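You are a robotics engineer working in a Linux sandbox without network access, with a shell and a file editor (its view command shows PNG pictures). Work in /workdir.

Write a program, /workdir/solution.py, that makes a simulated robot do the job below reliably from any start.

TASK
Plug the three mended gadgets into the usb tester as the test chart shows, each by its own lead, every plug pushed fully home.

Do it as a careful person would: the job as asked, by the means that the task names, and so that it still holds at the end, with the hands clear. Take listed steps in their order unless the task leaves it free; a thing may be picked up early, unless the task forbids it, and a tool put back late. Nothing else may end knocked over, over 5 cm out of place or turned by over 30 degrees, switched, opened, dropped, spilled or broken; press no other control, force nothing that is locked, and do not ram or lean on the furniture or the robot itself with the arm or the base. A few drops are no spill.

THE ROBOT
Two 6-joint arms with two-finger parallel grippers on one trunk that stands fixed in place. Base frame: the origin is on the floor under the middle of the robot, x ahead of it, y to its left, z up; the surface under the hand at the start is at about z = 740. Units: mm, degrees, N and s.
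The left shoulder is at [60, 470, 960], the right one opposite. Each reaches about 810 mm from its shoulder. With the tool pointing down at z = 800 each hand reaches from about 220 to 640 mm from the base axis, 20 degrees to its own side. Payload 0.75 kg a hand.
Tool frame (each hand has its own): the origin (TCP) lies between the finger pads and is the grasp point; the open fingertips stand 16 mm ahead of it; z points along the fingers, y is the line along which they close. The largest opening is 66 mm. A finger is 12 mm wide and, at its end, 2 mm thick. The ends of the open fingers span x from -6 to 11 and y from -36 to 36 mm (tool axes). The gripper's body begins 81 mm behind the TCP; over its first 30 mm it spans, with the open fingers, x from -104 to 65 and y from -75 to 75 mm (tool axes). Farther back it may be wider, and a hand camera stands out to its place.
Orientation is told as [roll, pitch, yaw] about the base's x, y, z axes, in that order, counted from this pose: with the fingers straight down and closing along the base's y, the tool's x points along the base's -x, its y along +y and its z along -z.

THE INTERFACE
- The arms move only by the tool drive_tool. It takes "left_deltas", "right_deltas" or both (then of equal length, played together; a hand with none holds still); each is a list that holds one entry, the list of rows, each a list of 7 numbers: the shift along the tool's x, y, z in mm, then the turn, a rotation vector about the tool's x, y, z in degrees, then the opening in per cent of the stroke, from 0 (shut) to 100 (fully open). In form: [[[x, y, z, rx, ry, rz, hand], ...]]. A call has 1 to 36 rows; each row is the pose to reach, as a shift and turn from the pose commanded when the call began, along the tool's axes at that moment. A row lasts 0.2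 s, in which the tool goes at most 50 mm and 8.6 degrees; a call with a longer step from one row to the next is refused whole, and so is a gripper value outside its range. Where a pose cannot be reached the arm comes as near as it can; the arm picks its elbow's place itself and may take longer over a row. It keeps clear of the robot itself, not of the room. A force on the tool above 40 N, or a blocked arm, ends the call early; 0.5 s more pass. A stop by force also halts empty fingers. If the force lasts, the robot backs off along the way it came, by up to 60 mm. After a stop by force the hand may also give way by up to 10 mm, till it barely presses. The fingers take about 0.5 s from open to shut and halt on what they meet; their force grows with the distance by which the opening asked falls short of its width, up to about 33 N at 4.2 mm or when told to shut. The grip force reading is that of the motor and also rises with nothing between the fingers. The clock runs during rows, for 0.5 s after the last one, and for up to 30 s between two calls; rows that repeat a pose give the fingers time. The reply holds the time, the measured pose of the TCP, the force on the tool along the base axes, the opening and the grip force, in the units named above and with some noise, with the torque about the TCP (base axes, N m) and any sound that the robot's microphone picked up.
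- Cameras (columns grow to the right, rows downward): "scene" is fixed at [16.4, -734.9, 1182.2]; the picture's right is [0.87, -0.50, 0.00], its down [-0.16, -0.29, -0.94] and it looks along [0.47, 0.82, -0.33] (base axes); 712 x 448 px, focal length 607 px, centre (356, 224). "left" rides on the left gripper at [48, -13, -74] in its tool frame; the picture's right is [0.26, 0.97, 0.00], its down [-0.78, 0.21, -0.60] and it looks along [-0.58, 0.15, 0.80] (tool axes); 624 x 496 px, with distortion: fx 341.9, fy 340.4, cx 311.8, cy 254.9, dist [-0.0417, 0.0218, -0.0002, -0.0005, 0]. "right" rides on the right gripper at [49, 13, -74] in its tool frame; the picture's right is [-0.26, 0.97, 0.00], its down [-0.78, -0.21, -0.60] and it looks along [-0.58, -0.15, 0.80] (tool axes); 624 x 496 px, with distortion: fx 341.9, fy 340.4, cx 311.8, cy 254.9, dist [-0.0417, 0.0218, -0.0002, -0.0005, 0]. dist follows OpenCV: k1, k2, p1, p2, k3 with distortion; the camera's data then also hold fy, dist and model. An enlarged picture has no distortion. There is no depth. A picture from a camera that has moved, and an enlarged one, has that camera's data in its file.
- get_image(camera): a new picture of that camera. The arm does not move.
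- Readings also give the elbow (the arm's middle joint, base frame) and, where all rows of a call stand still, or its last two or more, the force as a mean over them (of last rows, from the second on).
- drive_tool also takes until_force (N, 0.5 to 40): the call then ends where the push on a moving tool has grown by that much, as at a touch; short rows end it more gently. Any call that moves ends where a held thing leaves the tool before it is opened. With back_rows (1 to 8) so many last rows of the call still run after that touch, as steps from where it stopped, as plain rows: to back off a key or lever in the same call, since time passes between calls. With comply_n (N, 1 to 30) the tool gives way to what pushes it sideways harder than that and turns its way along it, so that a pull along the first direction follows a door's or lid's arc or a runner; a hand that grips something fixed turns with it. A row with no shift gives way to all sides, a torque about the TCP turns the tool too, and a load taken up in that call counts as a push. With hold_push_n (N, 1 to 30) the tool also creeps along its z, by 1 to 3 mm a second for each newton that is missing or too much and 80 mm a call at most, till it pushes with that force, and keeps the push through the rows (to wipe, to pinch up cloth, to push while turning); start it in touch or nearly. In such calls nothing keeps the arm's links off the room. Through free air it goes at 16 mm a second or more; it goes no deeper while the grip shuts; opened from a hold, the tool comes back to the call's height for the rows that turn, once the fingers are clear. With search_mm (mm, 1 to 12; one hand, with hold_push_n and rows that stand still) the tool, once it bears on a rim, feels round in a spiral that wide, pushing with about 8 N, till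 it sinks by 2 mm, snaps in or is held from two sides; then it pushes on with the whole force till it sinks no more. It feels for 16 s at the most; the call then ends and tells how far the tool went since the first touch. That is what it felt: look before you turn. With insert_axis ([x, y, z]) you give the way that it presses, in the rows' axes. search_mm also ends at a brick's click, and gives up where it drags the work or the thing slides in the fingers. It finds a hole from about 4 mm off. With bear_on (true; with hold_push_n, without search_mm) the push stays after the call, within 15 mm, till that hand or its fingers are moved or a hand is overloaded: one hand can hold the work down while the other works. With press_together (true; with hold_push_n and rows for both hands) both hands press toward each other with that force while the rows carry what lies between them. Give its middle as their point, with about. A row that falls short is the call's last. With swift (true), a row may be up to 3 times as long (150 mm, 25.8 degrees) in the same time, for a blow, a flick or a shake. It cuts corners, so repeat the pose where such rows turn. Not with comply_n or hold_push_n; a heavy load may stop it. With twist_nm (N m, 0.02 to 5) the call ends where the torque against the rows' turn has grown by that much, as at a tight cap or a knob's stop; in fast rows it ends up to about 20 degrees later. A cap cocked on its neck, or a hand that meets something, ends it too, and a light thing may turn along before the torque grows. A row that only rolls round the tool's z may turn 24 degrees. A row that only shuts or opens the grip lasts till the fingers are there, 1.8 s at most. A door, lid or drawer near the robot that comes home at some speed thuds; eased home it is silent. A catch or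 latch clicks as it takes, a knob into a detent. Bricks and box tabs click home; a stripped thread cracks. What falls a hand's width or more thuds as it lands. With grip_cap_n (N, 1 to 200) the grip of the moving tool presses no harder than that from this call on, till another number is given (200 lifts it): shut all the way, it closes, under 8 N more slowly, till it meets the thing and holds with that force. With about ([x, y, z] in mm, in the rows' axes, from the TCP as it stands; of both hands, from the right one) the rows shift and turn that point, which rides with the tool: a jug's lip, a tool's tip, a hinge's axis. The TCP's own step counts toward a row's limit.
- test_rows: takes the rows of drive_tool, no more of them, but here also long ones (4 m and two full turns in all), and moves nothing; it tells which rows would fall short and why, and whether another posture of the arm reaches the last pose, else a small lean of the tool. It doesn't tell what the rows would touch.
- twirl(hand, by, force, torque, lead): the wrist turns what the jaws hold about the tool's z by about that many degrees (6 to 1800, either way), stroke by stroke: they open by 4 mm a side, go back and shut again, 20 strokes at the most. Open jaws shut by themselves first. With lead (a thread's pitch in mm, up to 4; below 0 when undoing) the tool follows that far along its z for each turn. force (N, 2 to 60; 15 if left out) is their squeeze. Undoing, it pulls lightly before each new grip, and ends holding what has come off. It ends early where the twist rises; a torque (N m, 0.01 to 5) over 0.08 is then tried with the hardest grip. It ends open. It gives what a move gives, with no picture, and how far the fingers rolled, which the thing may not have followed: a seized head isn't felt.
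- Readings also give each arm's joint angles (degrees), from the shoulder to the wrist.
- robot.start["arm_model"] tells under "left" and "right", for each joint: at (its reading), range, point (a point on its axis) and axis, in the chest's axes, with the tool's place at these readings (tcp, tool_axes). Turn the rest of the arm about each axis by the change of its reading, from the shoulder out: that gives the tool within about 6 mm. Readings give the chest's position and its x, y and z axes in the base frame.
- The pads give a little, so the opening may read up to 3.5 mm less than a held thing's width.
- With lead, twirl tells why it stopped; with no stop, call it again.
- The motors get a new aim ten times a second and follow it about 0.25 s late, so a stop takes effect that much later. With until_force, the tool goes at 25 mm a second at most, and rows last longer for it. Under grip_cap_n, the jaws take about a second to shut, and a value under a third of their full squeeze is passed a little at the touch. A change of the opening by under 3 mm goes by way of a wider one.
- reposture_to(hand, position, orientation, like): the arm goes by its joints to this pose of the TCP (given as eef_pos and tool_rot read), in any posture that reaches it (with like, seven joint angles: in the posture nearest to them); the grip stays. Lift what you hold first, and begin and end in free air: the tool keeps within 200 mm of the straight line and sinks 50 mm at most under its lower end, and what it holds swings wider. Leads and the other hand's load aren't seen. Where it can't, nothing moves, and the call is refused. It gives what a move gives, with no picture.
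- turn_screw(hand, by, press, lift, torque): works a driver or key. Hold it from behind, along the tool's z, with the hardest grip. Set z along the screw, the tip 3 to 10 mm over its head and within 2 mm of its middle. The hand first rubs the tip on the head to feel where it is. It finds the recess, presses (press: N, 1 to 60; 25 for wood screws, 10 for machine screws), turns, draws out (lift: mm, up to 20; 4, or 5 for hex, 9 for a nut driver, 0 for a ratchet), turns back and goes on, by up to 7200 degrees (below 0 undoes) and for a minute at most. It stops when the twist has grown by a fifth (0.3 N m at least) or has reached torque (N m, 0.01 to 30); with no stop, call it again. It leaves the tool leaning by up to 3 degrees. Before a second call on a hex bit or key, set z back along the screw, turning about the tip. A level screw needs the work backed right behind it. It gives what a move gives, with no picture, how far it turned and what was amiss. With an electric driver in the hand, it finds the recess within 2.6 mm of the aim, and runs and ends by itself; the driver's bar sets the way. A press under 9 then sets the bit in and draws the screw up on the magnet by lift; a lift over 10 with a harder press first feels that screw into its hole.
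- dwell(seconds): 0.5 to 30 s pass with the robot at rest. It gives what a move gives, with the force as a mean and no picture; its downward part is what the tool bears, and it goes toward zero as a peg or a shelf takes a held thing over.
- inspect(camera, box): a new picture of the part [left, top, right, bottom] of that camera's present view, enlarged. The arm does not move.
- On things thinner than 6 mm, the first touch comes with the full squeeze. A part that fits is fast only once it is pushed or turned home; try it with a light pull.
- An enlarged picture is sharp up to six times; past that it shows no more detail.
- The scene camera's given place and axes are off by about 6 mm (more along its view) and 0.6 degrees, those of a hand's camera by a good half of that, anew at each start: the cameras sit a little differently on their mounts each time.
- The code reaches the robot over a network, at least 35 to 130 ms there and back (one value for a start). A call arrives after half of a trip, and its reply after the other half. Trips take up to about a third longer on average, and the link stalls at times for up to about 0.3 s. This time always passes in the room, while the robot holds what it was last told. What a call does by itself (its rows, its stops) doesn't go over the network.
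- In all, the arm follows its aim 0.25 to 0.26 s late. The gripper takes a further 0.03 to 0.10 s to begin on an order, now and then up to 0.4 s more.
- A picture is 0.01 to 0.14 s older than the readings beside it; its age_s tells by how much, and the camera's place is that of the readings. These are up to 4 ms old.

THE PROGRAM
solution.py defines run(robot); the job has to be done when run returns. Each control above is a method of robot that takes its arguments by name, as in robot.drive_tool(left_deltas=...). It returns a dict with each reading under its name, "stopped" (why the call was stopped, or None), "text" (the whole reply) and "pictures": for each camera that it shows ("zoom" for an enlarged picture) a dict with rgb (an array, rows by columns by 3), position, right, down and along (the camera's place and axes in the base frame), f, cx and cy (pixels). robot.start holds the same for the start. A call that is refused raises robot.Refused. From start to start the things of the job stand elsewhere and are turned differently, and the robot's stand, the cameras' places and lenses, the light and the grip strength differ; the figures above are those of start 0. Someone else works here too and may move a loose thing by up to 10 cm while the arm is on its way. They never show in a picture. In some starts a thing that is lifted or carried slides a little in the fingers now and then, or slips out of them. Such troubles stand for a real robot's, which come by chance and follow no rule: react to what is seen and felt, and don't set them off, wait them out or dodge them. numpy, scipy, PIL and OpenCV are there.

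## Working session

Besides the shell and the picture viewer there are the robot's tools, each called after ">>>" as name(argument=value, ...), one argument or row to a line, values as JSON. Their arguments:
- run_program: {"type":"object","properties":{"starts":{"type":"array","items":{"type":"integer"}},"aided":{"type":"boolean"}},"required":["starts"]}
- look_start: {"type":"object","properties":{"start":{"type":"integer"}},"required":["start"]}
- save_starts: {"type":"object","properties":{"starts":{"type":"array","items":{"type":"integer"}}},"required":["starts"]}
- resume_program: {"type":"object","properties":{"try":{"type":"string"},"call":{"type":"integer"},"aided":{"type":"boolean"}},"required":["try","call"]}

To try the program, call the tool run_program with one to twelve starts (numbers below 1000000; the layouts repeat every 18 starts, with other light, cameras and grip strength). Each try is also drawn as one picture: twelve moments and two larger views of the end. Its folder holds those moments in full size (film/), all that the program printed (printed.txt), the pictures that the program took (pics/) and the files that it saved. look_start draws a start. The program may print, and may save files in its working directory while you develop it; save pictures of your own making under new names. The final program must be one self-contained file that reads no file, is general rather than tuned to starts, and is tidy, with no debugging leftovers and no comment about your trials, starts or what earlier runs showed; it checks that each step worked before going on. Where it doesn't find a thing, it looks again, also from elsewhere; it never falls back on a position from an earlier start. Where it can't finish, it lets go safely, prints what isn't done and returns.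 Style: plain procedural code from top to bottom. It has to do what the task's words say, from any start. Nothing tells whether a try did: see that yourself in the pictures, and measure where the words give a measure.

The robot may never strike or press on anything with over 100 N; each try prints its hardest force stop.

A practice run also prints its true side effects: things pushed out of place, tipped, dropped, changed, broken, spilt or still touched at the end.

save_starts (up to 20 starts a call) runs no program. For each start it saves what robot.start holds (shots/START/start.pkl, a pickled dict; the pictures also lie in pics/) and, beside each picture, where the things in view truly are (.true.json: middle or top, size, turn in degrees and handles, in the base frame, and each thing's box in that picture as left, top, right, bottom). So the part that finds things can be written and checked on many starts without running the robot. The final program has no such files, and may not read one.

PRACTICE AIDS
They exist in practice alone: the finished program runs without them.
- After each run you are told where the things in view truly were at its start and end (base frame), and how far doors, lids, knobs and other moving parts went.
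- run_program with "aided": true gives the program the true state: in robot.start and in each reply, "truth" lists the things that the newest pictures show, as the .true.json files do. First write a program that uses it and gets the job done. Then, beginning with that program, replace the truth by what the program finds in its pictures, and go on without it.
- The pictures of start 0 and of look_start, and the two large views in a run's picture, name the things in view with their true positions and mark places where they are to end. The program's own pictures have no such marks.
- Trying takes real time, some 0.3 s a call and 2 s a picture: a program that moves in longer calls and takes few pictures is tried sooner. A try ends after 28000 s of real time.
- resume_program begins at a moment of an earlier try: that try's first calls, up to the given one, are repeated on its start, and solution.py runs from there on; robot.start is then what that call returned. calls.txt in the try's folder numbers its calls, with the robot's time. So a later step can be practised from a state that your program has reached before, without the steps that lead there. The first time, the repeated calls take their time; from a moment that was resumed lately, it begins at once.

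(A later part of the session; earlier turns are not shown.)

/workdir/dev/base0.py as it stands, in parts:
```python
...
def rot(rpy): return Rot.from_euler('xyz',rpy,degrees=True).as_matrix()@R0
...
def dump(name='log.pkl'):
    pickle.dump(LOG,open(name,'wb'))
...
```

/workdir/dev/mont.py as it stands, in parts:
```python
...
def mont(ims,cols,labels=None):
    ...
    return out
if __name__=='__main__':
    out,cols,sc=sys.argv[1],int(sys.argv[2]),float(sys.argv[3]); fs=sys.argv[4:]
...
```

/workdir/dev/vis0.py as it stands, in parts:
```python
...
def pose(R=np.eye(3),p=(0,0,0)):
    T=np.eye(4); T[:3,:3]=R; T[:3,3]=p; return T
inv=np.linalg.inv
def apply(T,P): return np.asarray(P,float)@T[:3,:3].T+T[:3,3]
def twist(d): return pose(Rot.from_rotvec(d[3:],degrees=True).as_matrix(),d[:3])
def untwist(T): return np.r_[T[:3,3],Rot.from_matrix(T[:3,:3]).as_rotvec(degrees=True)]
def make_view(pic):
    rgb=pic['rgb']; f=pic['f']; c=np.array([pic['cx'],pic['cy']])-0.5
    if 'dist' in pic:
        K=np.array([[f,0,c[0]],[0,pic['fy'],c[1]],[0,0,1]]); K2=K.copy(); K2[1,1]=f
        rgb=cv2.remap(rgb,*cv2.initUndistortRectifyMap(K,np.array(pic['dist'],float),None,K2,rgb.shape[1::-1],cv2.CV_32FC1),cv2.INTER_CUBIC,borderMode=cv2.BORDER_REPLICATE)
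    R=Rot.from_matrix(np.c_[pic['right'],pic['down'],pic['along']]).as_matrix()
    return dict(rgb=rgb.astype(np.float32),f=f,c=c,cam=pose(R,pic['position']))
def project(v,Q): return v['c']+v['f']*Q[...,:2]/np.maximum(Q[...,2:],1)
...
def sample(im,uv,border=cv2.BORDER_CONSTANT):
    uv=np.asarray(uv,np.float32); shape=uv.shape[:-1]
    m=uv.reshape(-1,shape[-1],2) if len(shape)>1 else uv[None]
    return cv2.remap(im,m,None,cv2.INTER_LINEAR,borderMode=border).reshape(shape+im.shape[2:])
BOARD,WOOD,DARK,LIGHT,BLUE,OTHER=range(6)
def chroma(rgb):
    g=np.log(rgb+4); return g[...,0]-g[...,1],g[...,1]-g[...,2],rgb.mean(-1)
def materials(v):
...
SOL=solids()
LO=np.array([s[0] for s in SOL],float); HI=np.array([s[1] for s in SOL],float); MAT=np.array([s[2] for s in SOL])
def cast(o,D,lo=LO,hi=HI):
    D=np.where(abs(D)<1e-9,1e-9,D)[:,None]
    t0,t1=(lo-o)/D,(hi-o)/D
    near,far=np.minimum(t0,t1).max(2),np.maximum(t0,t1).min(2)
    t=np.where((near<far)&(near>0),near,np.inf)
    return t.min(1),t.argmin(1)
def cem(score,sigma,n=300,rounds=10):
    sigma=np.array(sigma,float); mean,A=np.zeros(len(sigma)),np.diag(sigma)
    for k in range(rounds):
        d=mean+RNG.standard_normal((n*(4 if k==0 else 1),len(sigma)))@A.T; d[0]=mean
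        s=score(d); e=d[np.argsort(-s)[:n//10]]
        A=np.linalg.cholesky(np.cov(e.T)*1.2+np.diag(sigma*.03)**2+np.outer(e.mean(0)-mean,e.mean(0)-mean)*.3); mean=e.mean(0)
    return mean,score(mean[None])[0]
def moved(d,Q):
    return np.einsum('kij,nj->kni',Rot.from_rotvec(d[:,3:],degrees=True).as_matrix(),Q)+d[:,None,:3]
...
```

```bash
cd /workdir; cat >> dev/vis0.py <<'EOF'

def unit(a): a=np.asarray(a,float); return a/np.maximum(np.linalg.norm(a,axis=-1,keepdims=True),1e-9)
# an edge row: point(0:3) tangent(3:6) n1(6:9) n2(9:12) radius(12) kind(13) material(14) tag(15)
OUTLINE,RIDGE,STEP=range(3)
def line(a,b,n1,n2,r,kind,mat,tag=0,pitch=1.):
    a,b=np.array(a,float),np.array(b,float); n=max(2,int(np.linalg.norm(b-a)/pitch)); s=(np.arange(n)+.5)/n
    r=np.interp(s,[0,1],np.broadcast_to(r,2))
    return np.c_[a+np.outer(s,b-a),np.tile(np.r_[(b-a)/n,n1,n2],(n,1)),r,np.tile([kind,mat,tag],(n,1))]
def outline(lo,hi,r,mat,tag=0,pitch=1.):
    core=np.array([np.add(lo,r),np.subtract(hi,r)],float); I=np.eye(3); E=[]
    for k in range(3):
        i,j=(k+1)%3,(k+2)%3
        for si in (0,1):
            for sj in (0,1):
                p=core[si,i]*I[i]+core[sj,j]*I[j]
                if core[1,k]-core[0,k]>.5: E.append(line(p+core[0,k]*I[k],p+core[1,k]*I[k],(2*si-1)*I[i],(2*sj-1)*I[j],r,OUTLINE,mat,tag,pitch))
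    return np.vstack(E)
def shown(v,X,E,boxes,spacing):
    """Edge samples that the camera sees: 3D points, pixels, outward pixel normals, rows."""
    eye=inv(X)[:3,3]; P,T,n1,n2=E[:,0:3],E[:,3:6],E[:,6:9],E[:,9:12]
    m=unit(np.cross(T,P-eye)); out=E[:,13]==OUTLINE
    m*=np.where((m*np.where(out[:,None],n1+n2,n2)).sum(1)<0,-1,1)[:,None]
    ok=np.where(out,np.minimum((m*n1).sum(1),(m*n2).sum(1))>=0,(unit(eye-P)*n1).sum(1)>.1)
    P=P+m*(E[:,12]*out)[:,None]; Q=apply(X,P); uv=project(v,Q); H,W=v['rgb'].shape[:2]
    ok&=(Q[:,2]>20)&(uv>3).all(1)&(uv<[W-4,H-4]).all(1)
    i=np.flatnonzero(ok); t=project(v,apply(X,P[i]+T[i]))-uv[i]
    run=np.floor(np.cumsum(np.minimum(np.linalg.norm(t,axis=1),spacing))/spacing)
    k=np.diff(run,prepend=0)>0; i,t=i[k],unit(t[k])
    if boxes is not None and len(i):
        d=P[i]-eye; hit,_=cast(eye,unit(d),*boxes); k=hit>np.linalg.norm(d,axis=1)-.5; i,t=i[k],t[k]
    n=t[:,::-1]*[1,-1]; n*=np.sign(((project(v,apply(X,P[i]+m[i]))-uv[i])*n).sum(1))[:,None]
    return P[i],uv[i],n,E[i]
def layers(v):
    if 'log' not in v:
        v['log']=cv2.GaussianBlur(np.log(np.maximum(v['rgb'],0)+12),(0,0),.7); v['mat']=materials(v)
    return v['log'],v['mat']
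def peaks(v,X,E,boxes,reach,spacing=8,K=4,masked=True):
    P,uv,n,E=shown(v,X,E,boxes,spacing); log,mat=layers(v)
    if len(P)<3: return None
    kind,m=E[:,13],E[:,14].astype(int); row=np.arange(len(P))[:,None]
    pad=8; s=np.arange(-reach-pad,reach+pad+1); path=uv[:,None]+s[:,None]*n[:,None]; t=n[:,::-1]*[1,-1]
    t=t*np.where((kind==RIDGE)&(m==BOARD),.3,.12)[:,None]*spacing
    prof=sum(sample(log,path+k*t[:,None],cv2.BORDER_REPLICATE) for k in (-2,-1,0,1,2))/5
    M=sample(mat,path)[row,np.arange(len(s)),m[:,None]]
    j=np.arange(pad,len(s)-pad)[None]; at=lambda A,o: A[row,j+o]
    g=at(prof,1)-at(prof,-1); lum=prof.mean(2)
    w=np.clip(np.rint(E[:,12]*v['f']/apply(X,P)[:,2]+1.8),2,pad).astype(int)[:,None]
    raw=np.select([kind[:,None]==OUTLINE,kind[:,None]==RIDGE],[np.linalg.norm(g,axis=2),at(lum,0)-(at(lum,-w)+at(lum,w))/2],g.mean(2))
    ridge=at(lum,0)-np.maximum(at(lum,-w),at(lum,w))
    sat=lambda x,c: np.maximum(x,0)**2/(np.maximum(x,0)**2+c*c)
    grid=sat(ridge,.008)*(1-sat(ridge,.15))*np.minimum(at(M,-w-1+1),at(M,w))*np.minimum(at(M,-pad),at(M,pad))
    good=np.select([kind[:,None]==OUTLINE,(kind[:,None]==RIDGE)&(m[:,None]==BOARD),kind[:,None]==RIDGE],
        [sat(raw,.12)*(.15+.85*at(M,-3))*(1-.6*at(M,3)),grid,sat(ridge,.1)],sat(raw,.1))
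    free=sample(v['free'],path)>.99 if masked and 'free' in v else sample(np.ones(log.shape[:2],np.float32),path)>.99
    free=at(free,-3)&at(free,3)
    a,b,c=raw[:,:-2],raw[:,1:-1],raw[:,2:]
    good=(good*free)[:,1:-1]*((b>a)&(b>=c))
    off=s[pad+1:-pad-1]+.5*(a-c)/np.minimum(a-2*b+c,-1e-9)
    k=np.argsort(-good,axis=1)[:,:K]; good=good[row,k]; off=np.where(good>0,off[row,k],0)
    seen=free[:,reach]
    use=seen|(good[:,0]>.1)
    return dict(P=P[use],uv=uv[use],n=n[use],E=E[use],off=off[use],good=good[use],seen=seen[use])
def jacobian(v,X,pivot,e):
    Q=apply(inv(pivot)@X,e['P']); d=moved(np.eye(6)*.01,Q)
    return ((project(v,apply(pivot,d))-e['uv'])*e['n']).sum(2).T/.01
def fit(v,X,E,boxes,sigma,pivot=np.eye(4),reaches=(30,8,4),spacing=8,X0=None,masked=True,noise=1.5):
    """Moves X (model->camera) in the pivot frame till the model's edges lie on the picture's."""
    sigma=np.array(sigma,float); X0=X if X0 is None else X0; res=dict(X=X,match=0,count=0,sd=sigma,n=0)
    for reach in reaches:
        e=peaks(v,X,E,boxes,reach,spacing,masked=masked)
        if e is None or len(e['P'])<6: return res
        J=jacobian(v,X,pivot,e); d0=untwist(inv(pivot)@X@inv(X0)@pivot); d=np.zeros(6)
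        width=max(1,reach/8)
        if reach>10:
            off,good,Jf=e['off'].astype(np.float32),e['good'].astype(np.float32),J.T.astype(np.float32)
            def score(D):
                r=((D.astype(np.float32)@Jf)[...,None]-off)/width
                return (good/(1+r*r)).max(2).sum(1)-noise*(((D+d0)/sigma)**2).sum(1)*.5
            d,_=cem(score,sigma,200,8)
        for w in np.geomspace(width,.7,8):
            r=e['off']-(J@d)[:,None]; p=e['good']*np.exp(-.5*(r/w)**2); p/=p.sum(1,keepdims=True)+.25
            A=J.T@(J*p.sum(1)[:,None])/noise**2+np.diag(sigma**-2)
            d=d+np.linalg.solve(A,J.T@(p*r).sum(1)/noise**2-(d+d0)/sigma**2)
        X=pivot@twist(d)@inv(pivot)@X
        e['r']=e['off']-(J@d)[:,None]; hit=(e['good']*(abs(e['r'])<1.3)).max(1); e['hit']=hit
        res=dict(X=X,match=hit.mean(),count=hit.sum(),sd=np.sqrt(np.diag(inv(A))),n=len(hit),e=e,A=A)
    return res
def show(v,res,sc=1,im=None):
    if im is None: im=cv2.resize((255*(np.clip(v['rgb'],0,255)/255)**.75).astype(np.uint8)[...,::-1],None,fx=sc,fy=sc,interpolation=cv2.INTER_CUBIC)
    if 'e' in res:
        for u,h in zip(project(v,apply(res['X'],res['e']['P'])),res['e']['hit']):
            cv2.circle(im,tuple(np.rint(((u+.5)*sc-.5)*16).astype(int)),14,(0,255,0) if h>.3 else (0,0,255),-1,cv2.LINE_AA,4)
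    return im
Z=[0,0,1]
GRID=np.vstack([line((x,-278,0),(x,278,0),Z,(1,0,0),.3,RIDGE,BOARD,1) for x in range(-150,151,50)]+[line((-168,y,0),(168,y,0),Z,(0,1,0),.3,RIDGE,BOARD,2) for y in range(-250,251,50)])
def finger_mask(v,E,gap,grow=6):
    """E: camera->tool"""
    free=np.ones(v['rgb'].shape[:2],np.uint8)
    for s in (-1,1):
        for part in ([(4,0,15),(-5,0,15),(4,2,15),(-5,2,15),(18,0,-42),(18,20,-42),(-18,0,-55),(-18,20,-55)],[(18,0,-42),(18,22,-42),(29,0,-54),(29,22,-54),(26,0,-64),(26,22,-64),(-18,0,-55),(-18,22,-55)]):
            Q=apply(inv(E),np.array(part)*[1,s,1]+[0,s*gap/2,0]); Q[:,2]=np.maximum(Q[:,2],3)
            cv2.fillConvexPoly(free,cv2.convexHull(np.rint(project(v,Q)).astype(np.int32)),0)
    return cv2.erode(free,np.ones((2*grow+1,)*2,np.uint8)).astype(np.float32)
EOF
cat > dev/t5.py <<'EOF'
import sys,pickle,json,time; sys.path.insert(0,'dev')
from vis0 import *; from mont import mont; from base0 import rot
L=pickle.load(open('runs/003_start1/log.pkl','rb'))
Bw=pose(Rot.from_euler('z',-1,degrees=True).as_matrix(),[451,2,752])
EDG=np.vstack([GRID]+[outline(l,h,s[3],s[2],10+i) for i,(l,h,s) in enumerate(zip(LO,HI,SOL)) if i in(0,1,5,9,13)])
boxes=(LO+.5,HI-.5)
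ims=[];out=[]
for tag,r in L:
    if 'left_eef_pos' in r: last=r
    for k,p in r['pictures'].items():
        if k=='zoom' or 'gap0' in tag: continue
        v=make_view(p); X0=inv(v['cam'])@Bw; t=time.time()
        E=inv(pose(rot(last[k+'_tool_rot']),last[k+'_eef_pos']))@v['cam']
        v['free']=finger_mask(v,E,last[k+'_finger_gap'],10)
        f=fit(v,X0,EDG,boxes,[5,5,5,3,3,3],reaches=(40,16,6,4)); X=f['X']
        print(k,tag,round(f['match'],2),f['n'],np.round(untwist(inv(v['cam']@X@inv(Bw))@pose(p=v['cam'][:3,3]))-np.r_[v['cam'][:3,3],0,0,0],1),np.round(f['sd'],2),round(time.time()-t,2))
        im=show(v,f); im[(v['free']==0)]//=2
        ims.append(im[::-1,::-1]); out.append((tag,k,p,X,last))
pickle.dump(out,open('dev/poses.pkl','wb'))
cv2.imwrite('v/a.png',cv2.resize(mont([ims[i] for i in (0,2,4,7,8,11)],3),None,fx=.8,fy=.8,interpolation=cv2.INTER_AREA))
EOF
python3 dev/t5.py
```

```text
left sock228 0.33 251 [-8.4 -3.3 -3.9 -4.1 -0.5 -1.2] [1.15 0.5  0.28 0.24 0.44 0.18] 0.41
left sock112 0.31 270 [-1.6 -4.2 -5.1 -3.3  1.4 -0.2] [0.55 0.57 0.48 0.25 0.19 0.07] 0.39
left sock62 0.33 258 [-1.4  4.4 -4.  -3.3  1.8 -0.1] [0.67 0.51 0.45 0.21 0.29 0.11] 0.37
left sock12 0.34 271 [-1.4 -0.4 -5.8 -3.7  1.1 -0.6] [0.6  0.48 0.37 0.19 0.24 0.09] 0.39
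left gap22 0.32 232 [-0.9 -4.5 -6.  -2.9  1.2  0.3] [1.09 0.64 0.63 0.32 0.42 0.17] 0.36
left black usb plug 0.56 373 [ -7.5 -12.2   3.   -2.7  -2.4   0.8] [0.42 0.36 0.16 0.15 0.13 0.07] 0.41
left orange usb plug 0.58 415 [ -8.2 -12.3   3.6  -3.   -2.1   0.8] [0.41 0.28 0.13 0.11 0.13 0.07] 0.44
left white small plug 0.48 437 [ -9.1 -12.2   3.4  -3.2  -2.    0.8] [0.45 0.3  0.18 0.1  0.14 0.07] 0.45
right sock-105 0.6 261 [ 5.6 -6.1  4.5 -0.4 -0.3  0.4] [0.31 0.27 0.15 0.13 0.13 0.08] 0.38
right sock-226 0.52 220 [ 5.6 -7.3  4.4 -0.4  0.2  0.4] [0.49 0.32 0.24 0.16 0.21 0.13] 0.36
right gap22 0.55 217 [ 5.3 -7.   3.9 -0.4 -0.3  0.4] [0.49 0.43 0.34 0.25 0.21 0.13] 0.36
right black round plug 0.51 361 [ 7.9 -6.4  3.3 -0.1  0.5  0.6] [0.5  0.25 0.15 0.09 0.17 0.1 ] 0.42
right orange small plug 0.52 338 [ 5.4 -6.4  3.2 -0.1 -0.2  0.6] [0.62 0.38 0.22 0.14 0.22 0.13] 0.41
right white usb plug 0.51 459 [ 5.3 -5.3  3.4 -0.1 -0.2  0.6] [0.42 0.27 0.13 0.09 0.14 0.08] 0.47
```

View /workdir/v/a.png

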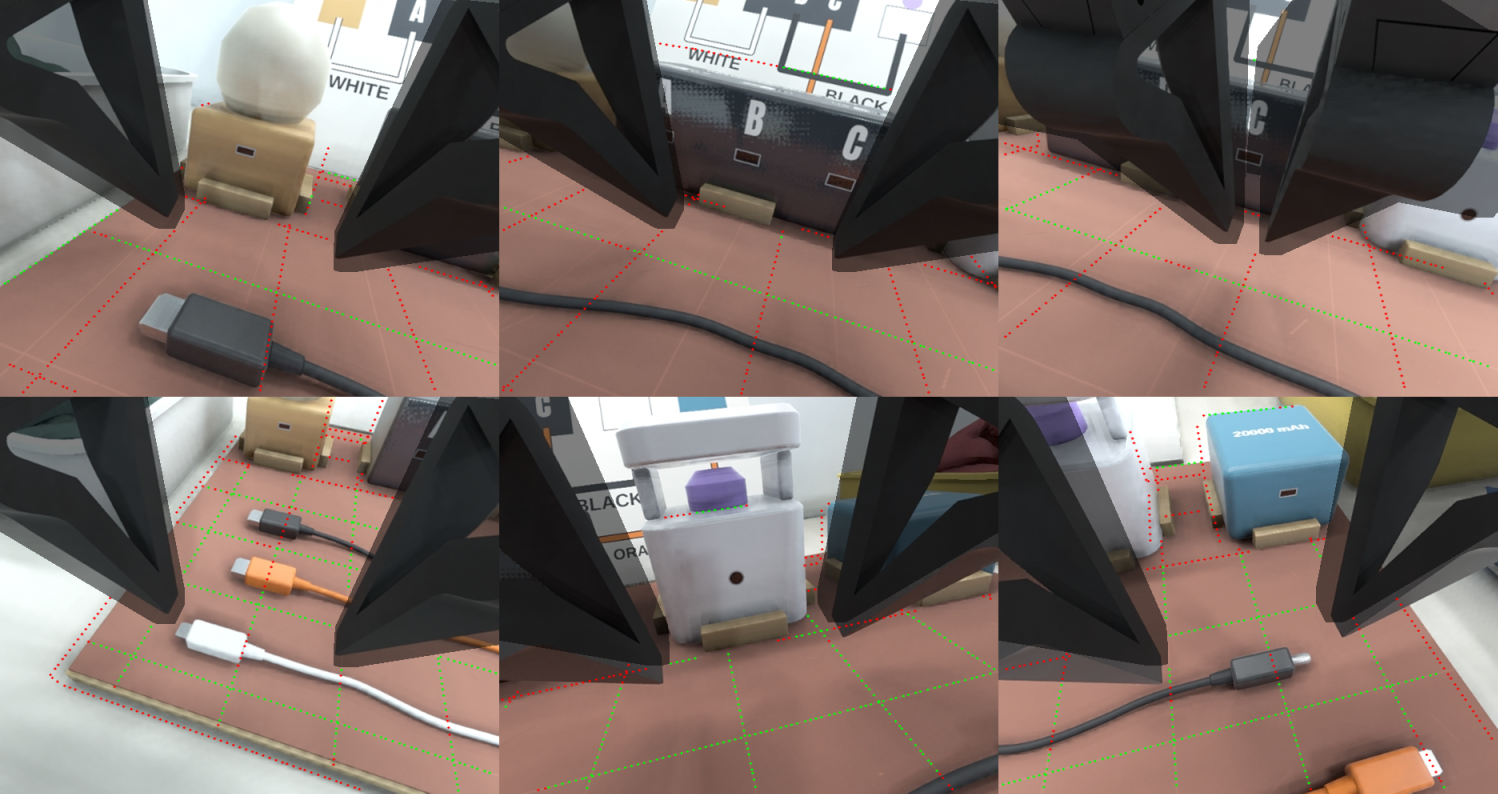

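```bash
cd /workdir; cat > dev/t6.py <<'EOF'
import sys,pickle,json,time; sys.path.insert(0,'dev')
from vis0 import *; from mont import mont; from base0 import rot
out=pickle.load(open('dev/poses.pkl','rb'))
boxes=(LO+.5,HI-.5)
for i in (5,6,7,8,9,11,12,13):
    tag,k,p,X,last=out[i]; v=make_view(p)
    E=inv(pose(rot(last[k+'_tool_rot']),last[k+'_eef_pos']))@v['cam']
    v['free']=finger_mask(v,E,last[k+'_finger_gap'],10)
    f=fit(v,X,GRID,boxes,[15,15,15,3,3,3],reaches=(6,4,3)); X=f['X']; e=f['e']
    r=np.take_along_axis(e['r'],abs(e['r']+100*(e['good']<.1)).argmin(1)[:,None],1)[:,0]
    print(tag,round(f['match'],2),'rms',np.sqrt(np.mean(r[e['hit']>.3]**2)).round(2))
    # board edges in the grid's frame
    a,b,_=chroma(v['rgb'])
    for name,P0,ax in (('y+',np.array([[x,280,0] for x in range(-160,40,10)],float),1),('y-',np.array([[x,-280,0] for x in range(-160,40,10)],float),1),('x-',np.array([[-170,y,0] for y in range(-270,270,10)],float),0)):
        s=np.arange(-15,15,.1); P=P0[:,None]+s[:,None]*np.eye(3)[ax]*np.sign(P0[0,ax]); uv=project(v,apply(X,P))
        ok=(sample(v['free'],uv)>.99).all(1)
        if ok.sum()>2:
            pr=sample(a,uv[ok]); m=(pr[:,:20].mean(1)+.1)/2+.05
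            print('   ',name,ok.sum(),np.round(np.median(s[(pr<m[:,None]).argmax(1)])+abs(P0[0,ax]),1))
EOF
python3 dev/t6.py
```

```text
black usb plug 0.71 rms 0.24
    y+ 5 274.3
orange usb plug 0.68 rms 0.26
    y+ 4 274.2
white small plug 0.64 rms 0.16
    y+ 10 274.2
    x- 9 165.0
sock-105 0.62 rms 0.24
sock-226 0.66 rms 0.09
    y- 6 284.2
black round plug 0.66 rms 0.16
    y- 6 284.4
orange small plug 0.66 rms 0.14
    y- 11 284.6
white usb plug 0.65 rms 0.18
    y- 6 284.3
    x- 4 164.9
```

```bash
cd /workdir; sed -i 's/for x in range(-150,151,50)/for x in range(-155,151,50)/; s/for y in range(-250,251,50)/for y in range(-245,256,50)/' dev/vis0.py; python3 dev/t5.py; cat > dev/t7.py <<'EOF'
import sys,pickle,json,time; sys.path.insert(0,'dev')
from vis0 import *; from mont import mont; from base0 import rot
out={o[0]:o for o in pickle.load(open('dev/poses.pkl','rb')) if 'gap' not in o[0]}
L=pickle.load(open('runs/003_start1/log.pkl','rb'))
Zs={t:r['pictures']['zoom'] for t,r in L if 'zoom' in r['pictures']}
boxes=(LO+.5,HI-.5); ims=[]
for y in (228,112,62,12,-105,-226):
    tag,k,p,X,last=out[f'sock{y}']; v=make_view(p)
    E=inv(pose(rot(last[k+'_tool_rot']),last[k+'_eef_pos']))@v['cam']
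    v['free']=finger_mask(v,E,last[k+'_finger_gap'],10)
    f=fit(v,X,GRID,boxes,[15,15,15,3,3,3],reaches=(6,4,3)); X=f['X']; print(y,np.round(f['sd'],2))
    z=make_view(Zs[f'sockz{y}'])
    g=np.mgrid[74:-4:-.2,y+48:y-48:-.2]; P=np.dstack([55+0*g[0],g[1],g[0]])
    im=(255*(np.clip(sample(z['rgb'],project(z,apply(X,P))),0,255)/255)**.75).astype(np.uint8)[...,::-1].copy()
    for a in range(0,71,10): cv2.line(im,(0,int((74-a)/.2)),(480,int((74-a)/.2)),(0,160,0)) if a%30==0 else cv2.line(im,(0,int((74-a)/.2)),(20,int((74-a)/.2)),(0,255,0))
    for a in range(-40,41,10): cv2.line(im,(int((48-a)/.2),0 if a==0 else 360),(int((48-a)/.2),390),(0,160,0))
    ims.append(im)
cv2.imwrite('v/a.png',mont(ims,3))
EOF
python3 dev/t7.py
```

```text
left sock228 0.41 261 [ -8.6 -13.8   0.3  -1.5   2.8   1.6] [0.57 0.44 0.41 0.26 0.26 0.12] 0.4
left sock112 0.34 273 [-6.1 -4.3 -6.7 -3.2  1.   0. ] [0.5  0.45 0.39 0.22 0.25 0.1 ] 0.39
left sock62 0.29 278 [ 6.3 -9.9 -1.1 -4.  -2.7 -1.6] [0.33 0.29 0.4  0.1  0.18 0.11] 0.41
left sock12 0.32 289 [-7.3 -1.4 -2.3 -3.2  2.1 -0.1] [0.5  0.51 0.48 0.21 0.21 0.09] 0.41
left gap22 0.38 263 [ -6.2 -13.3  -1.9  -1.    2.7   2.1] [0.75 0.59 1.03 0.28 0.31 0.14] 0.41
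left black usb plug 0.64 393 [-12.4  -7.3   3.   -2.6  -2.4   0.8] [0.36 0.25 0.11 0.1  0.11 0.06] 0.44
left orange usb plug 0.66 431 [-12.9  -7.4   3.7  -2.9  -2.1   0.8] [0.34 0.21 0.11 0.08 0.11 0.06] 0.48
left white small plug 0.58 444 [-13.8  -7.2   3.5  -3.1  -1.9   0.7] [0.39 0.23 0.14 0.07 0.12 0.06] 0.48
right sock-105 0.56 282 [ 0.5 -1.1  4.3 -0.3 -0.5  0.4] [0.3  0.25 0.15 0.13 0.12 0.08] 0.4
right sock-226 0.63 232 [ 0.3 -1.7  4.4 -0.6 -0.   0.3] [0.35 0.23 0.16 0.13 0.14 0.09] 0.38
right gap22 0.68 226 [ 0.3 -1.6  4.2 -0.6 -0.2  0.3] [0.33 0.35 0.2  0.2  0.14 0.08] 0.37
right black round plug 0.64 359 [ 1.6 -1.1  3.  -0.2 -0.1  0.6] [0.35 0.22 0.12 0.08 0.11 0.07] 0.43
right orange small plug 0.67 348 [ 0.7 -1.5  3.3 -0.  -0.1  0.7] [0.44 0.27 0.14 0.1  0.15 0.09] 0.43
right white usb plug 0.58 475 [ 0.4 -0.4  3.8 -0.1 -0.1  0.6] [0.34 0.23 0.12 0.08 0.11 0.07] 0.5
228 [0.94 0.59 0.53 0.37 0.44 0.19]
112 [0.91 0.59 0.47 0.36 0.38 0.15]
62 [0.36 0.59 0.46 0.27 0.17 0.12]
12 [1.05 1.21 0.48 0.67 0.43 0.17]
-105 [0.36 0.41 0.21 0.23 0.15 0.09]
-226 [0.55 0.6  0.37 0.34 0.23 0.14]
```

View /workdir/v/a.png

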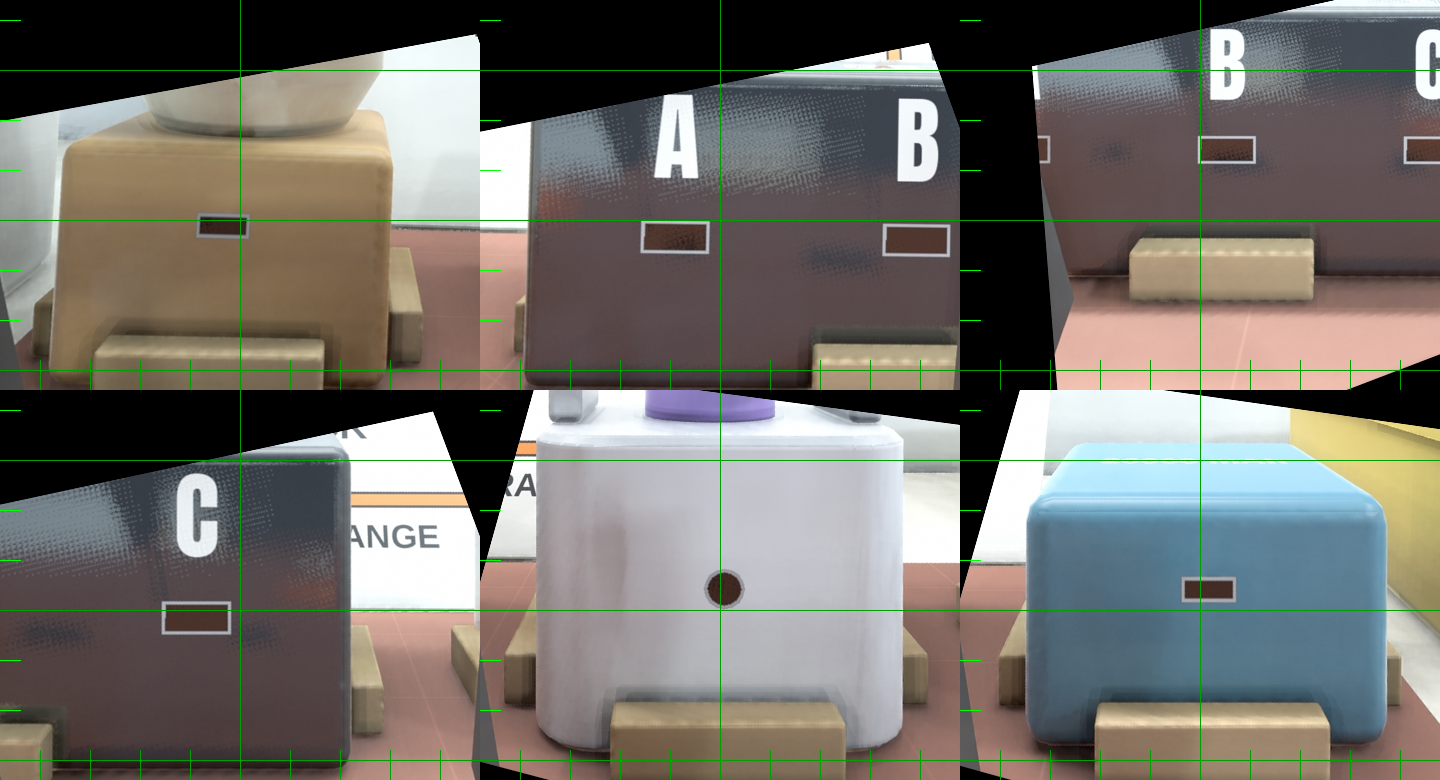

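```bash
cd /workdir; cat > dev/t8.py <<'EOF'
import sys,pickle,json,time; sys.path.insert(0,'dev')
from vis0 import *; from mont import mont; from base0 import rot
from scipy.optimize import least_squares
L=pickle.load(open('runs/003_start1/log.pkl','rb'))
Bw=pose(Rot.from_euler('z',-1,degrees=True).as_matrix(),[451,2,752])
p0=dict(ny=228,ty=62,sp=48,zy=-105.5,by=-227,nz=34,tz=34,zz=34,bz=34,nx=55,tx=55,zx=55,bx=55,uw=6.5,uh=2.8,sw=5,sh=2.1,rr=3.4,cl=21,ct=8,ch=12,cg=.5,cs=21,nh=50,zh=62,bh=52,th=70,bX=170,bY=280,nw=35,tw=85,zw=40,bw=37.5)
def model(p):
    S=[((-p['bX'],-p['bY'],-12),(p['bX'],p['bY'],0),BOARD,1)]; E=[GRID,outline((-p['bX'],-p['bY'],-3),(p['bX'],p['bY'],0),0,BOARD,10,pitch=.99)[:0]]
    for a,b,n in (((-p['bX'],-p['bY']),(-p['bX'],p['bY']),(-1,0,0)),((-p['bX'],p['bY']),(p['bX'],p['bY']),(0,1,0)),((-p['bX'],-p['bY']),(p['bX'],-p['bY']),(0,-1,0))):
        E.append(lineN((*a,0),(*b,0),np.add(n,[0,0,50])/50,np.add(n,[0,0,-50])/50,0,OUTLINE,BOARD,10,400))
    for k,dx,mat,r in (('t',80,DARK,2.5),('n',70,WOOD,4),('z',80,LIGHT,10),('b',80,BLUE,4)):
        x0,y,w,h=p[k+'x'],p[k+'y'],p[k+'w'],p[k+'h']; xm=x0+dx/2
        S.append(((x0,y-w,0),(x0+dx,y+w,h),mat,r))
        c,g,t,H,cs=p['cl'],p['cg'],p['ct'],p['ch'],p['cs']
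        S+=[((x0-g-t,y-c,0),(x0-g,y+c,H),WOOD,1),((xm-cs,y-w-g-t,0),(xm+cs,y-w-g,H),WOOD,1),((xm-cs,y+w+g,0),(xm+cs,y+w+g+t,H),WOOD,1)]
    for i,s in enumerate(S[1:]): E.append(outlineN(s[0],s[1],s[3],s[2],20+i))
    for x,y,z,w,h in [(p['tx'],p['ty']+j*p['sp'],p['tz'],p['uw'],p['uh']) for j in (-1,0,1)]+[(p[k+'x'],p[k+'y'],p[k+'z'],p['sw'],p['sh']) for k in 'nb']:
        for s in (-1,1):
            E.append(lineN((x,y-w+.7,z+s*h),(x,y+w-.7,z+s*h),(-1,0,0),(0,0,s),0,STEP,DARK,5,20)); E.append(lineN((x,y+s*w,z-h+.7),(x,y+s*w,z+h-.7),(-1,0,0),(0,s,0),0,STEP,DARK,5,8))
    for a in np.arange(0,6.28,np.pi/8):
        n=np.array([0,np.cos(a),np.sin(a)]); t=np.cross(n,[1,0,0])*.3; c=np.array([p['zx'],p['zy'],p['zz']])+p['rr']*n
        E.append(lineN(c-t,c+t,(-1,0,0),n,0,STEP,DARK,5,2))
    E=np.vstack(E); E=np.c_[E,np.arange(len(E))]
    S+=[((55,-145,90),(135,-65,105),LIGHT,7),((66,204,50),(114,252,105),LIGHT,28)]
    return E,(np.array([s[0] for s in S])+.5,np.array([s[1] for s in S])-.5)
def lineN(a,b,n1,n2,r,kind,mat,tag,n): return line(a,b,n1,n2,r,kind,mat,tag,np.linalg.norm(np.subtract(a,b))/(n+.5))
def outlineN(lo,hi,r,mat,tag):
    core=np.array([np.add(lo,r),np.subtract(hi,r)],float); I=np.eye(3); E=[]
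    for k in range(3):
        i,j=(k+1)%3,(k+2)%3
        for si in (0,1):
            for sj in (0,1):
                if r>2 and k!=2 and not (si if i==2 else sj): continue
                if r==10 and k!=2: continue
                p=core[si,i]*I[i]+core[sj,j]*I[j]
                E.append(lineN(p+core[0,k]*I[k],p+core[1,k]*I[k],(2*si-1)*I[i],(2*sj-1)*I[j],r,OUTLINE,mat,tag,100))
    return np.vstack(E)
if __name__=='__main__':
  V=[]
  E,boxes=model(p0)
  for tag,r in L:
    if 'left_eef_pos' in r: last=r
    for k,p in r['pictures'].items():
        if 'gap' in tag: continue
        v=make_view(p)
        if k!='zoom':
            h=k; X0=inv(v['cam'])@Bw
            Ec=inv(pose(rot(last[k+'_tool_rot']),last[k+'_eef_pos']))@v['cam']
        v['free']=finger_mask(v,Ec,last[h+'_finger_gap'],8 if k!='zoom' else 20)
        if k!='zoom':
            err=np.array([-12,-7,2,-3,(1.5 if 'sock' in tag else -2),.5]) if k=='left' else np.array([1,-1,4,0,0,0.])
            C=v['cam'].copy(); C[:3,:3]=twist(err)[:3,:3]@C[:3,:3]; C[:3,3]+=err[:3]
            f=max((fit(v,inv(C)@Bw,E,boxes,[6,6,6,2,2,2],reaches=(50,16,6,4)) for _ in range(3)),key=lambda f:f['count']); X=f['X']
            C=Bw@inv(X); print(k,tag,round(f['match'],2),f['n'],np.round(C[:3,3]-v['cam'][:3,3],1),np.round(untwist(C@inv(v['cam']))[3:],1))
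            V.append([X,[v],tag])
        else: V[-1][1].append(v)
  keys=list(p0); p=dict(p0)
  for it,reach in enumerate((6,4,3,2)):
    E,boxes=model(p); obs=[]
    for i,(X,vs,tag) in enumerate(V):
        for j,v in enumerate(vs):
            e=peaks(v,X,E,boxes,int(reach*(1+j)),6*(1+j)); g=e['good']*np.exp(-.5*(e['off']/reach/(1+j))**2); k=g.argmax(1); ok=g.max(1)>.3
            tgt=e['uv']+e['n']*e['off'][np.arange(len(k)),k][:,None]; idx=e['E'][:,16].astype(int)
            obs.append((i,j,v,idx[ok],(e['P']-E[idx,:3])[ok],tgt[ok],e['n'][ok],np.where(e['E'][ok,15]==5,3,1)/(1+j)**.5))
    cache={}
    def res(x):
        key=x[:len(keys)].tobytes()
        if key not in cache: cache[key]=model(dict(zip(keys,x)))[0][:,:3]
        P=cache[key]; d=x[len(keys):-2].reshape(-1,6)
        return np.concatenate([((project(v,apply(twist(d[i])@V[i][0],P[idx]+o))+j*x[-2:]-t)*n).sum(1)*w for i,j,v,idx,o,t,n,w in obs]+[(x[:len(keys)]-[p0[k] for k in keys])*.2])
    s=least_squares(res,np.r_[[p[k] for k in keys],np.zeros(6*len(V)+2)],loss='cauchy',f_scale=.5,max_nfev=12,diff_step=None)
    p=dict(zip(keys,s.x)); d=s.x[len(keys):-2].reshape(-1,6)
    for i in range(len(V)): V[i][0]=twist(d[i])@V[i][0]
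    print({k:round(float(x),2) for k,x in p.items()},s.x[-2:])
  pickle.dump((p,V),open('dev/ba.pkl','wb'))
  ims=[]
  for X,vs,tag in V:
    v=vs[0]; C=Bw@inv(X); print(tag,np.round(C[:3,3]-v['cam'][:3,3],1),np.round(untwist(C@inv(v['cam']))[3:],1))
  for i in (0,2,3,4,7,8):
    X,vs,tag=V[i]; f=fit(vs[1],X,E,boxes,[.01]*6,reaches=(3,)); ims.append(show(vs[1],f)[::-1,::-1])
  cv2.imwrite('v/a.png',cv2.resize(mont(ims,3),None,fx=.8,fy=.8,interpolation=cv2.INTER_AREA))
EOF
time python3 dev/t8.py
```

```text
left sock228 0.49 306 [-17.7  -9.4   1.1] [-3.8 -0.1 -0.7]
left sock112 0.54 344 [-18.8 -10.3   2.5] [-3.9  0.1 -0.7]
left sock62 0.53 353 [-19.  -10.8   3. ] [-3.9  0.  -0.7]
left sock12 0.55 388 [-19.7 -11.1   3.5] [-3.9 -0.2 -0.8]
left black usb plug 0.55 409 [-12.1  -7.1   3.1] [-2.7 -2.2  0.8]
left orange usb plug 0.58 441 [-13.1  -7.3   3.6] [-3.  -2.1  0.8]
left white small plug 0.58 392 [-13.9  -7.    3.4] [-3.2 -2.   0.7]
right sock-105 0.49 331 [ 0.9 -1.   4.7] [-0.4 -0.2  0.4]
right sock-226 0.51 258 [ 0.4 -2.3  4.1] [-0.3 -0.1  0.5]
right black round plug 0.58 383 [ 1.5 -1.5  2.9] [-0.  -0.1  0.6]
right orange small plug 0.58 347 [ 0.7 -1.7  3.2] [ 0.1 -0.1  0.7]
right white usb plug 0.59 446 [ 0.4 -0.5  3.4] [-0.1 -0.2  0.7]
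{'ny': 228.69, 'ty': 62.58, 'sp': 47.96, 'zy': -105.7, 'by': -227.12, 'nz': 34.13, 'tz': 33.96, 'zz': 34.11, 'bz': 34.1, 'nx': 55.38, 'tx': 55.43, 'zx': 55.2, 'bx': 55.26, 'uw': 6.23, 'uh': 2.71, 'sw': 5.13, 'sh': 1.56, 'rr': 3.22, 'cl': 21.7, 'ct': 7.36, 'ch': 12.05, 'cg': 0.34, 'cs': 21.17, 'nh': 50.03, 'zh': 62.0, 'bh': 52.11, 'th': 69.99, 'bX': 170.0, 'bY': 280.0, 'nw': 34.75, 'tw': 85.4, 'zw': 39.85, 'bw': 37.7} [-0.21046153 -0.16130116]
{'ny': 229.95, 'ty': 62.5, 'sp': 47.14, 'zy': -105.79, 'by': -227.76, 'nz': 33.74, 'tz': 33.69, 'zz': 33.81, 'bz': 33.68, 'nx': 56.37, 'tx': 56.43, 'zx': 56.26, 'bx': 56.29, 'uw': 6.46, 'uh': 2.66, 'sw': 4.8, 'sh': 1.62, 'rr': 3.23, 'cl': 22.31, 'ct': 7.27, 'ch': 12.11, 'cg': 1.34, 'cs': 22.18, 'nh': 50.04, 'zh': 61.99, 'bh': 51.91, 'th': 69.73, 'bX': 170.0, 'bY': 280.0, 'nw': 35.3, 'tw': 85.4, 'zw': 39.26, 'bw': 37.43} [-0.20653372 -0.14216045]
{'ny': 230.0, 'ty': 62.51, 'sp': 47.31, 'zy': -105.81, 'by': -227.74, 'nz': 33.72, 'tz': 33.66, 'zz': 33.76, 'bz': 33.64, 'nx': 56.42, 'tx': 56.55, 'zx': 56.32, 'bx': 56.39, 'uw': 6.4, 'uh': 2.65, 'sw': 4.77, 'sh': 1.63, 'rr': 3.21, 'cl': 22.32, 'ct': 7.34, 'ch': 12.08, 'cg': 1.37, 'cs': 22.26, 'nh': 50.1, 'zh': 62.0, 'bh': 51.92, 'th': 69.93, 'bX': 170.0, 'bY': 280.0, 'nw': 35.31, 'tw': 85.44, 'zw': 39.31, 'bw': 37.41} [-0.20591689 -0.12861176]
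{'ny': 229.97, 'ty': 62.52, 'sp': 48.0, 'zy': -105.82, 'by': -227.76, 'nz': 33.72, 'tz': 33.65, 'zz': 33.74, 'bz': 33.64, 'nx': 56.41, 'tx': 56.53, 'zx': 56.32, 'bx': 56.38, 'uw': 6.44, 'uh': 2.64, 'sw': 4.82, 'sh': 1.63, 'rr': 3.23, 'cl': 22.31, 'ct': 7.37, 'ch': 12.07, 'cg': 1.34, 'cs': 22.26, 'nh': 50.03, 'zh': 62.0, 'bh': 51.94, 'th': 69.83, 'bX': 170.0, 'bY': 280.0, 'nw': 35.28, 'tw': 85.44, 'zw': 39.32, 'bw': 37.42} [-0.18907808 -0.1351248 ]
sock228 [-17.7  -9.6   1.1] [-3.7 -0.1 -0.6]
sock112 [-18.8 -10.3   2.4] [-3.9  0.  -0.7]
sock62 [-19.2 -10.7   2.9] [-3.9 -0.1 -0.8]
sock12 [-19.7 -11.2   3.6] [-3.8 -0.1 -0.7]
black usb plug [-12.5  -7.1   3. ] [-2.7 -2.4  0.8]
orange usb plug [-13.1  -7.1   3.7] [-3.  -2.1  0.8]
white small plug [-14.   -7.2   3.6] [-3.1 -2.   0.8]
sock-105 [ 0.9 -0.9  4.6] [-0.4 -0.2  0.4]
sock-226 [ 0.2 -2.1  3.9] [-0.4 -0.2  0.4]
black round plug [ 1.2 -1.5  3.1] [-0.  -0.2  0.6]
orange small plug [ 0.5 -1.7  3.1] [ 0.1 -0.2  0.7]
white usb plug [ 0.5 -0.7  3.8] [ 0.1 -0.1  0.7]
real	1m5.431s
user	1m16.729s
sys	0m3.678s
```

View /workdir/v/a.png

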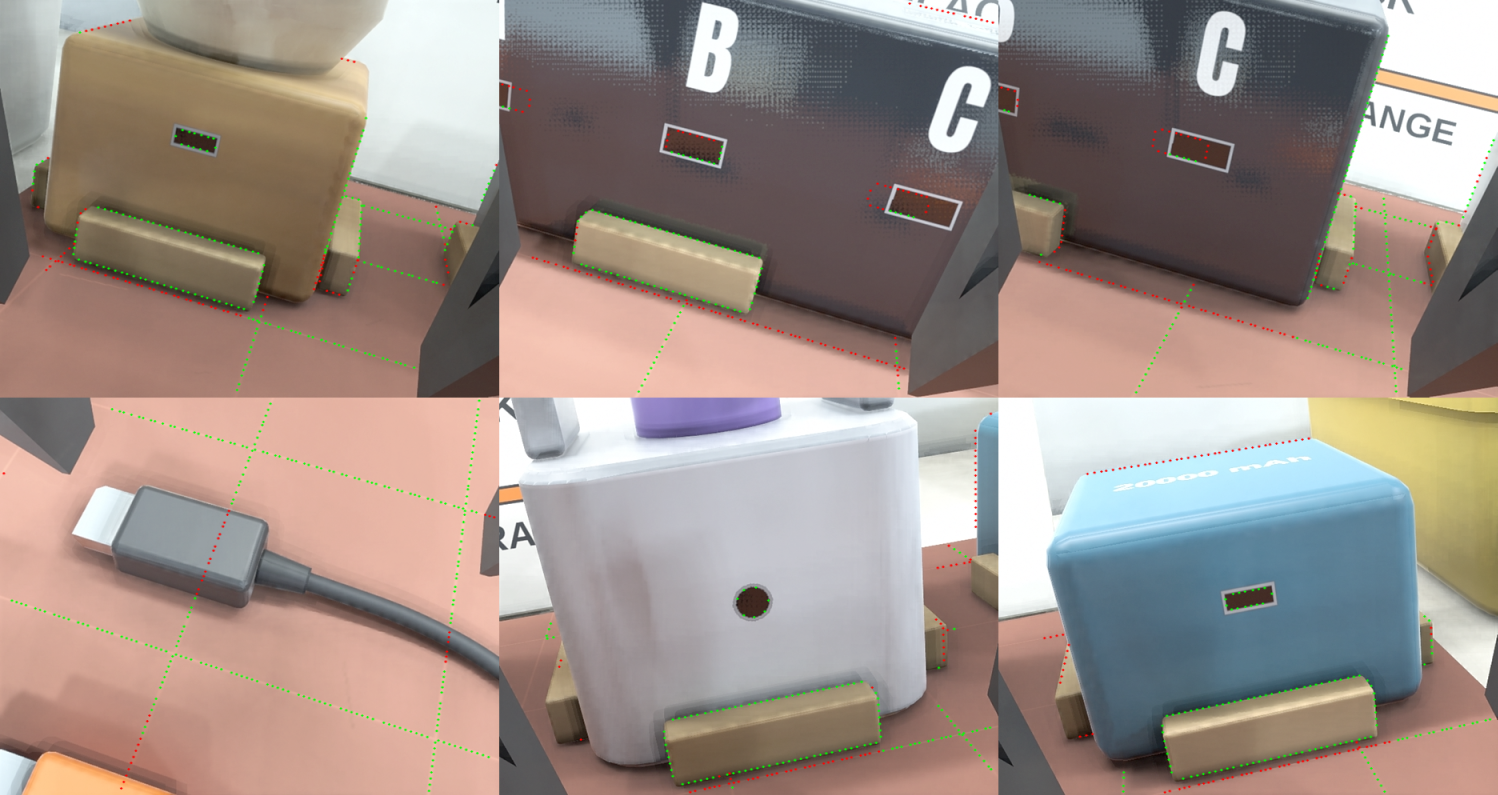

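```bash
cd /workdir; python3 - <<'EOF'
s=open('dev/vis0.py').read()
s=s.replace("for x in range(-155,151,50)","for x in np.arange(-3,4)*49.6-5.9").replace("for y in range(-245,256,50)","for y in np.arange(-5,6)*49.6+5")
open('dev/vis0.py','w').write(s)
s=open('dev/t8.py').read()
import re
s=re.sub(r"p0=dict\(.*\)\n","p0=dict(ny=228,ty=62,sp=53,zy=-105,by=-226,nz=33.5,tz=33.5,zz=33.5,bz=33.5,nx=55,tx=55,zx=55,bx=55,uw=6.4,uh=2.6,sw=4.8,sh=1.7,rr=3.2,cl=22,ct=7.3,ch=12,cg=1.2,cs=22,nh=46,zh=62,bh=52,th=70,bX=167.5,bY=277,nw=35,tw=85,zw=39.3,bw=37.3)\n",s,1)
s=s.replace("[-12,-7,2,-3,(1.5 if 'sock' in tag else -2),.5]","[-19,-10,2,-3.9,0,-.7] if 'sock' in tag else [-13,-7,3,-3,-2,.8]")
open('dev/t8.py','w').write(s)
EOF
python3 dev/t8.py | tail -13 | head -3
cat > dev/t9.py <<'EOF'
import sys,pickle,json,time; sys.path.insert(0,'dev')
from vis0 import *; from mont import mont
p,V=pickle.load(open('dev/ba.pkl','rb'))
C={'black usb plug':(-35,206,90),'orange usb plug':(-85,202,90),'white small plug':(-135,215,90),'black round plug':(-35,-187,-90),'orange small plug':(-85,-221,-90),'white usb plug':(-135,-176,-90)}
ims=[]
for X,vs,tag in V:
    if tag not in C: continue
    x,y,a=C[tag]; T=pose(Rot.from_euler('z',a,degrees=True).as_matrix(),(x,y,0))
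    h={'u':11,'s':10,'r':12}[tag.split()[1][0]]
    g=np.mgrid[16:-20:-.125,-30:30:.125]; P=np.dstack([g[1],g[0],h/2+0*g[0]])
    im=np.clip(sample(vs[1]['rgb'],project(vs[1],apply(X@T,P))),0,255).astype(np.uint8)[...,::-1].copy()
    for a in range(-30,31,5): cv2.line(im,(int((a+30)*8),0),(int((a+30)*8),20 if a else 288),(0,160,0))
    for a in range(-15,16,5): cv2.line(im,(0,int((16-a)*8)),(20 if a else 480,int((16-a)*8)),(0,160,0))
    print(tag,np.round(inv(X@T)[:3,3])); ims.append(im)
cv2.imwrite('v/a.png',mont(ims,3))
EOF
python3 dev/t9.py
```

```text
{'ny': 228.23, 'ty': 62.05, 'sp': 52.25, 'zy': -104.91, 'by': -225.87, 'nz': 33.48, 'tz': 33.41, 'zz': 33.51, 'bz': 33.39, 'nx': 54.99, 'tx': 55.05, 'zx': 54.83, 'bx': 54.97, 'uw': 6.48, 'uh': 2.63, 'sw': 4.73, 'sh': 1.62, 'rr': 3.2, 'cl': 22.15, 'ct': 7.34, 'ch': 11.96, 'cg': 1.25, 'cs': 21.95, 'nh': 45.89, 'zh': 62.0, 'bh': 51.33, 'th': 68.67, 'bX': 167.5, 'bY': 277.0, 'nw': 35.1, 'tw': 84.73, 'zw': 38.87, 'bw': 37.36} [-0.16547204 -0.11454738]
sock228 [-18.  -11.2   0.4] [-3.7 -0.1 -0.6]
sock112 [-19.  -11.    1.8] [-3.9  0.  -0.7]
black usb plug [-24.  59. 127.]
orange usb plug [-22.  61. 129.]
white small plug [-22.  60. 128.]
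black round plug [-16. -46. 128.]
orange small plug [-12. -44. 128.]
white usb plug [-12. -43. 126.]<stdin>:6: DeprecationWarning: 'count' is passed as positional argument
```

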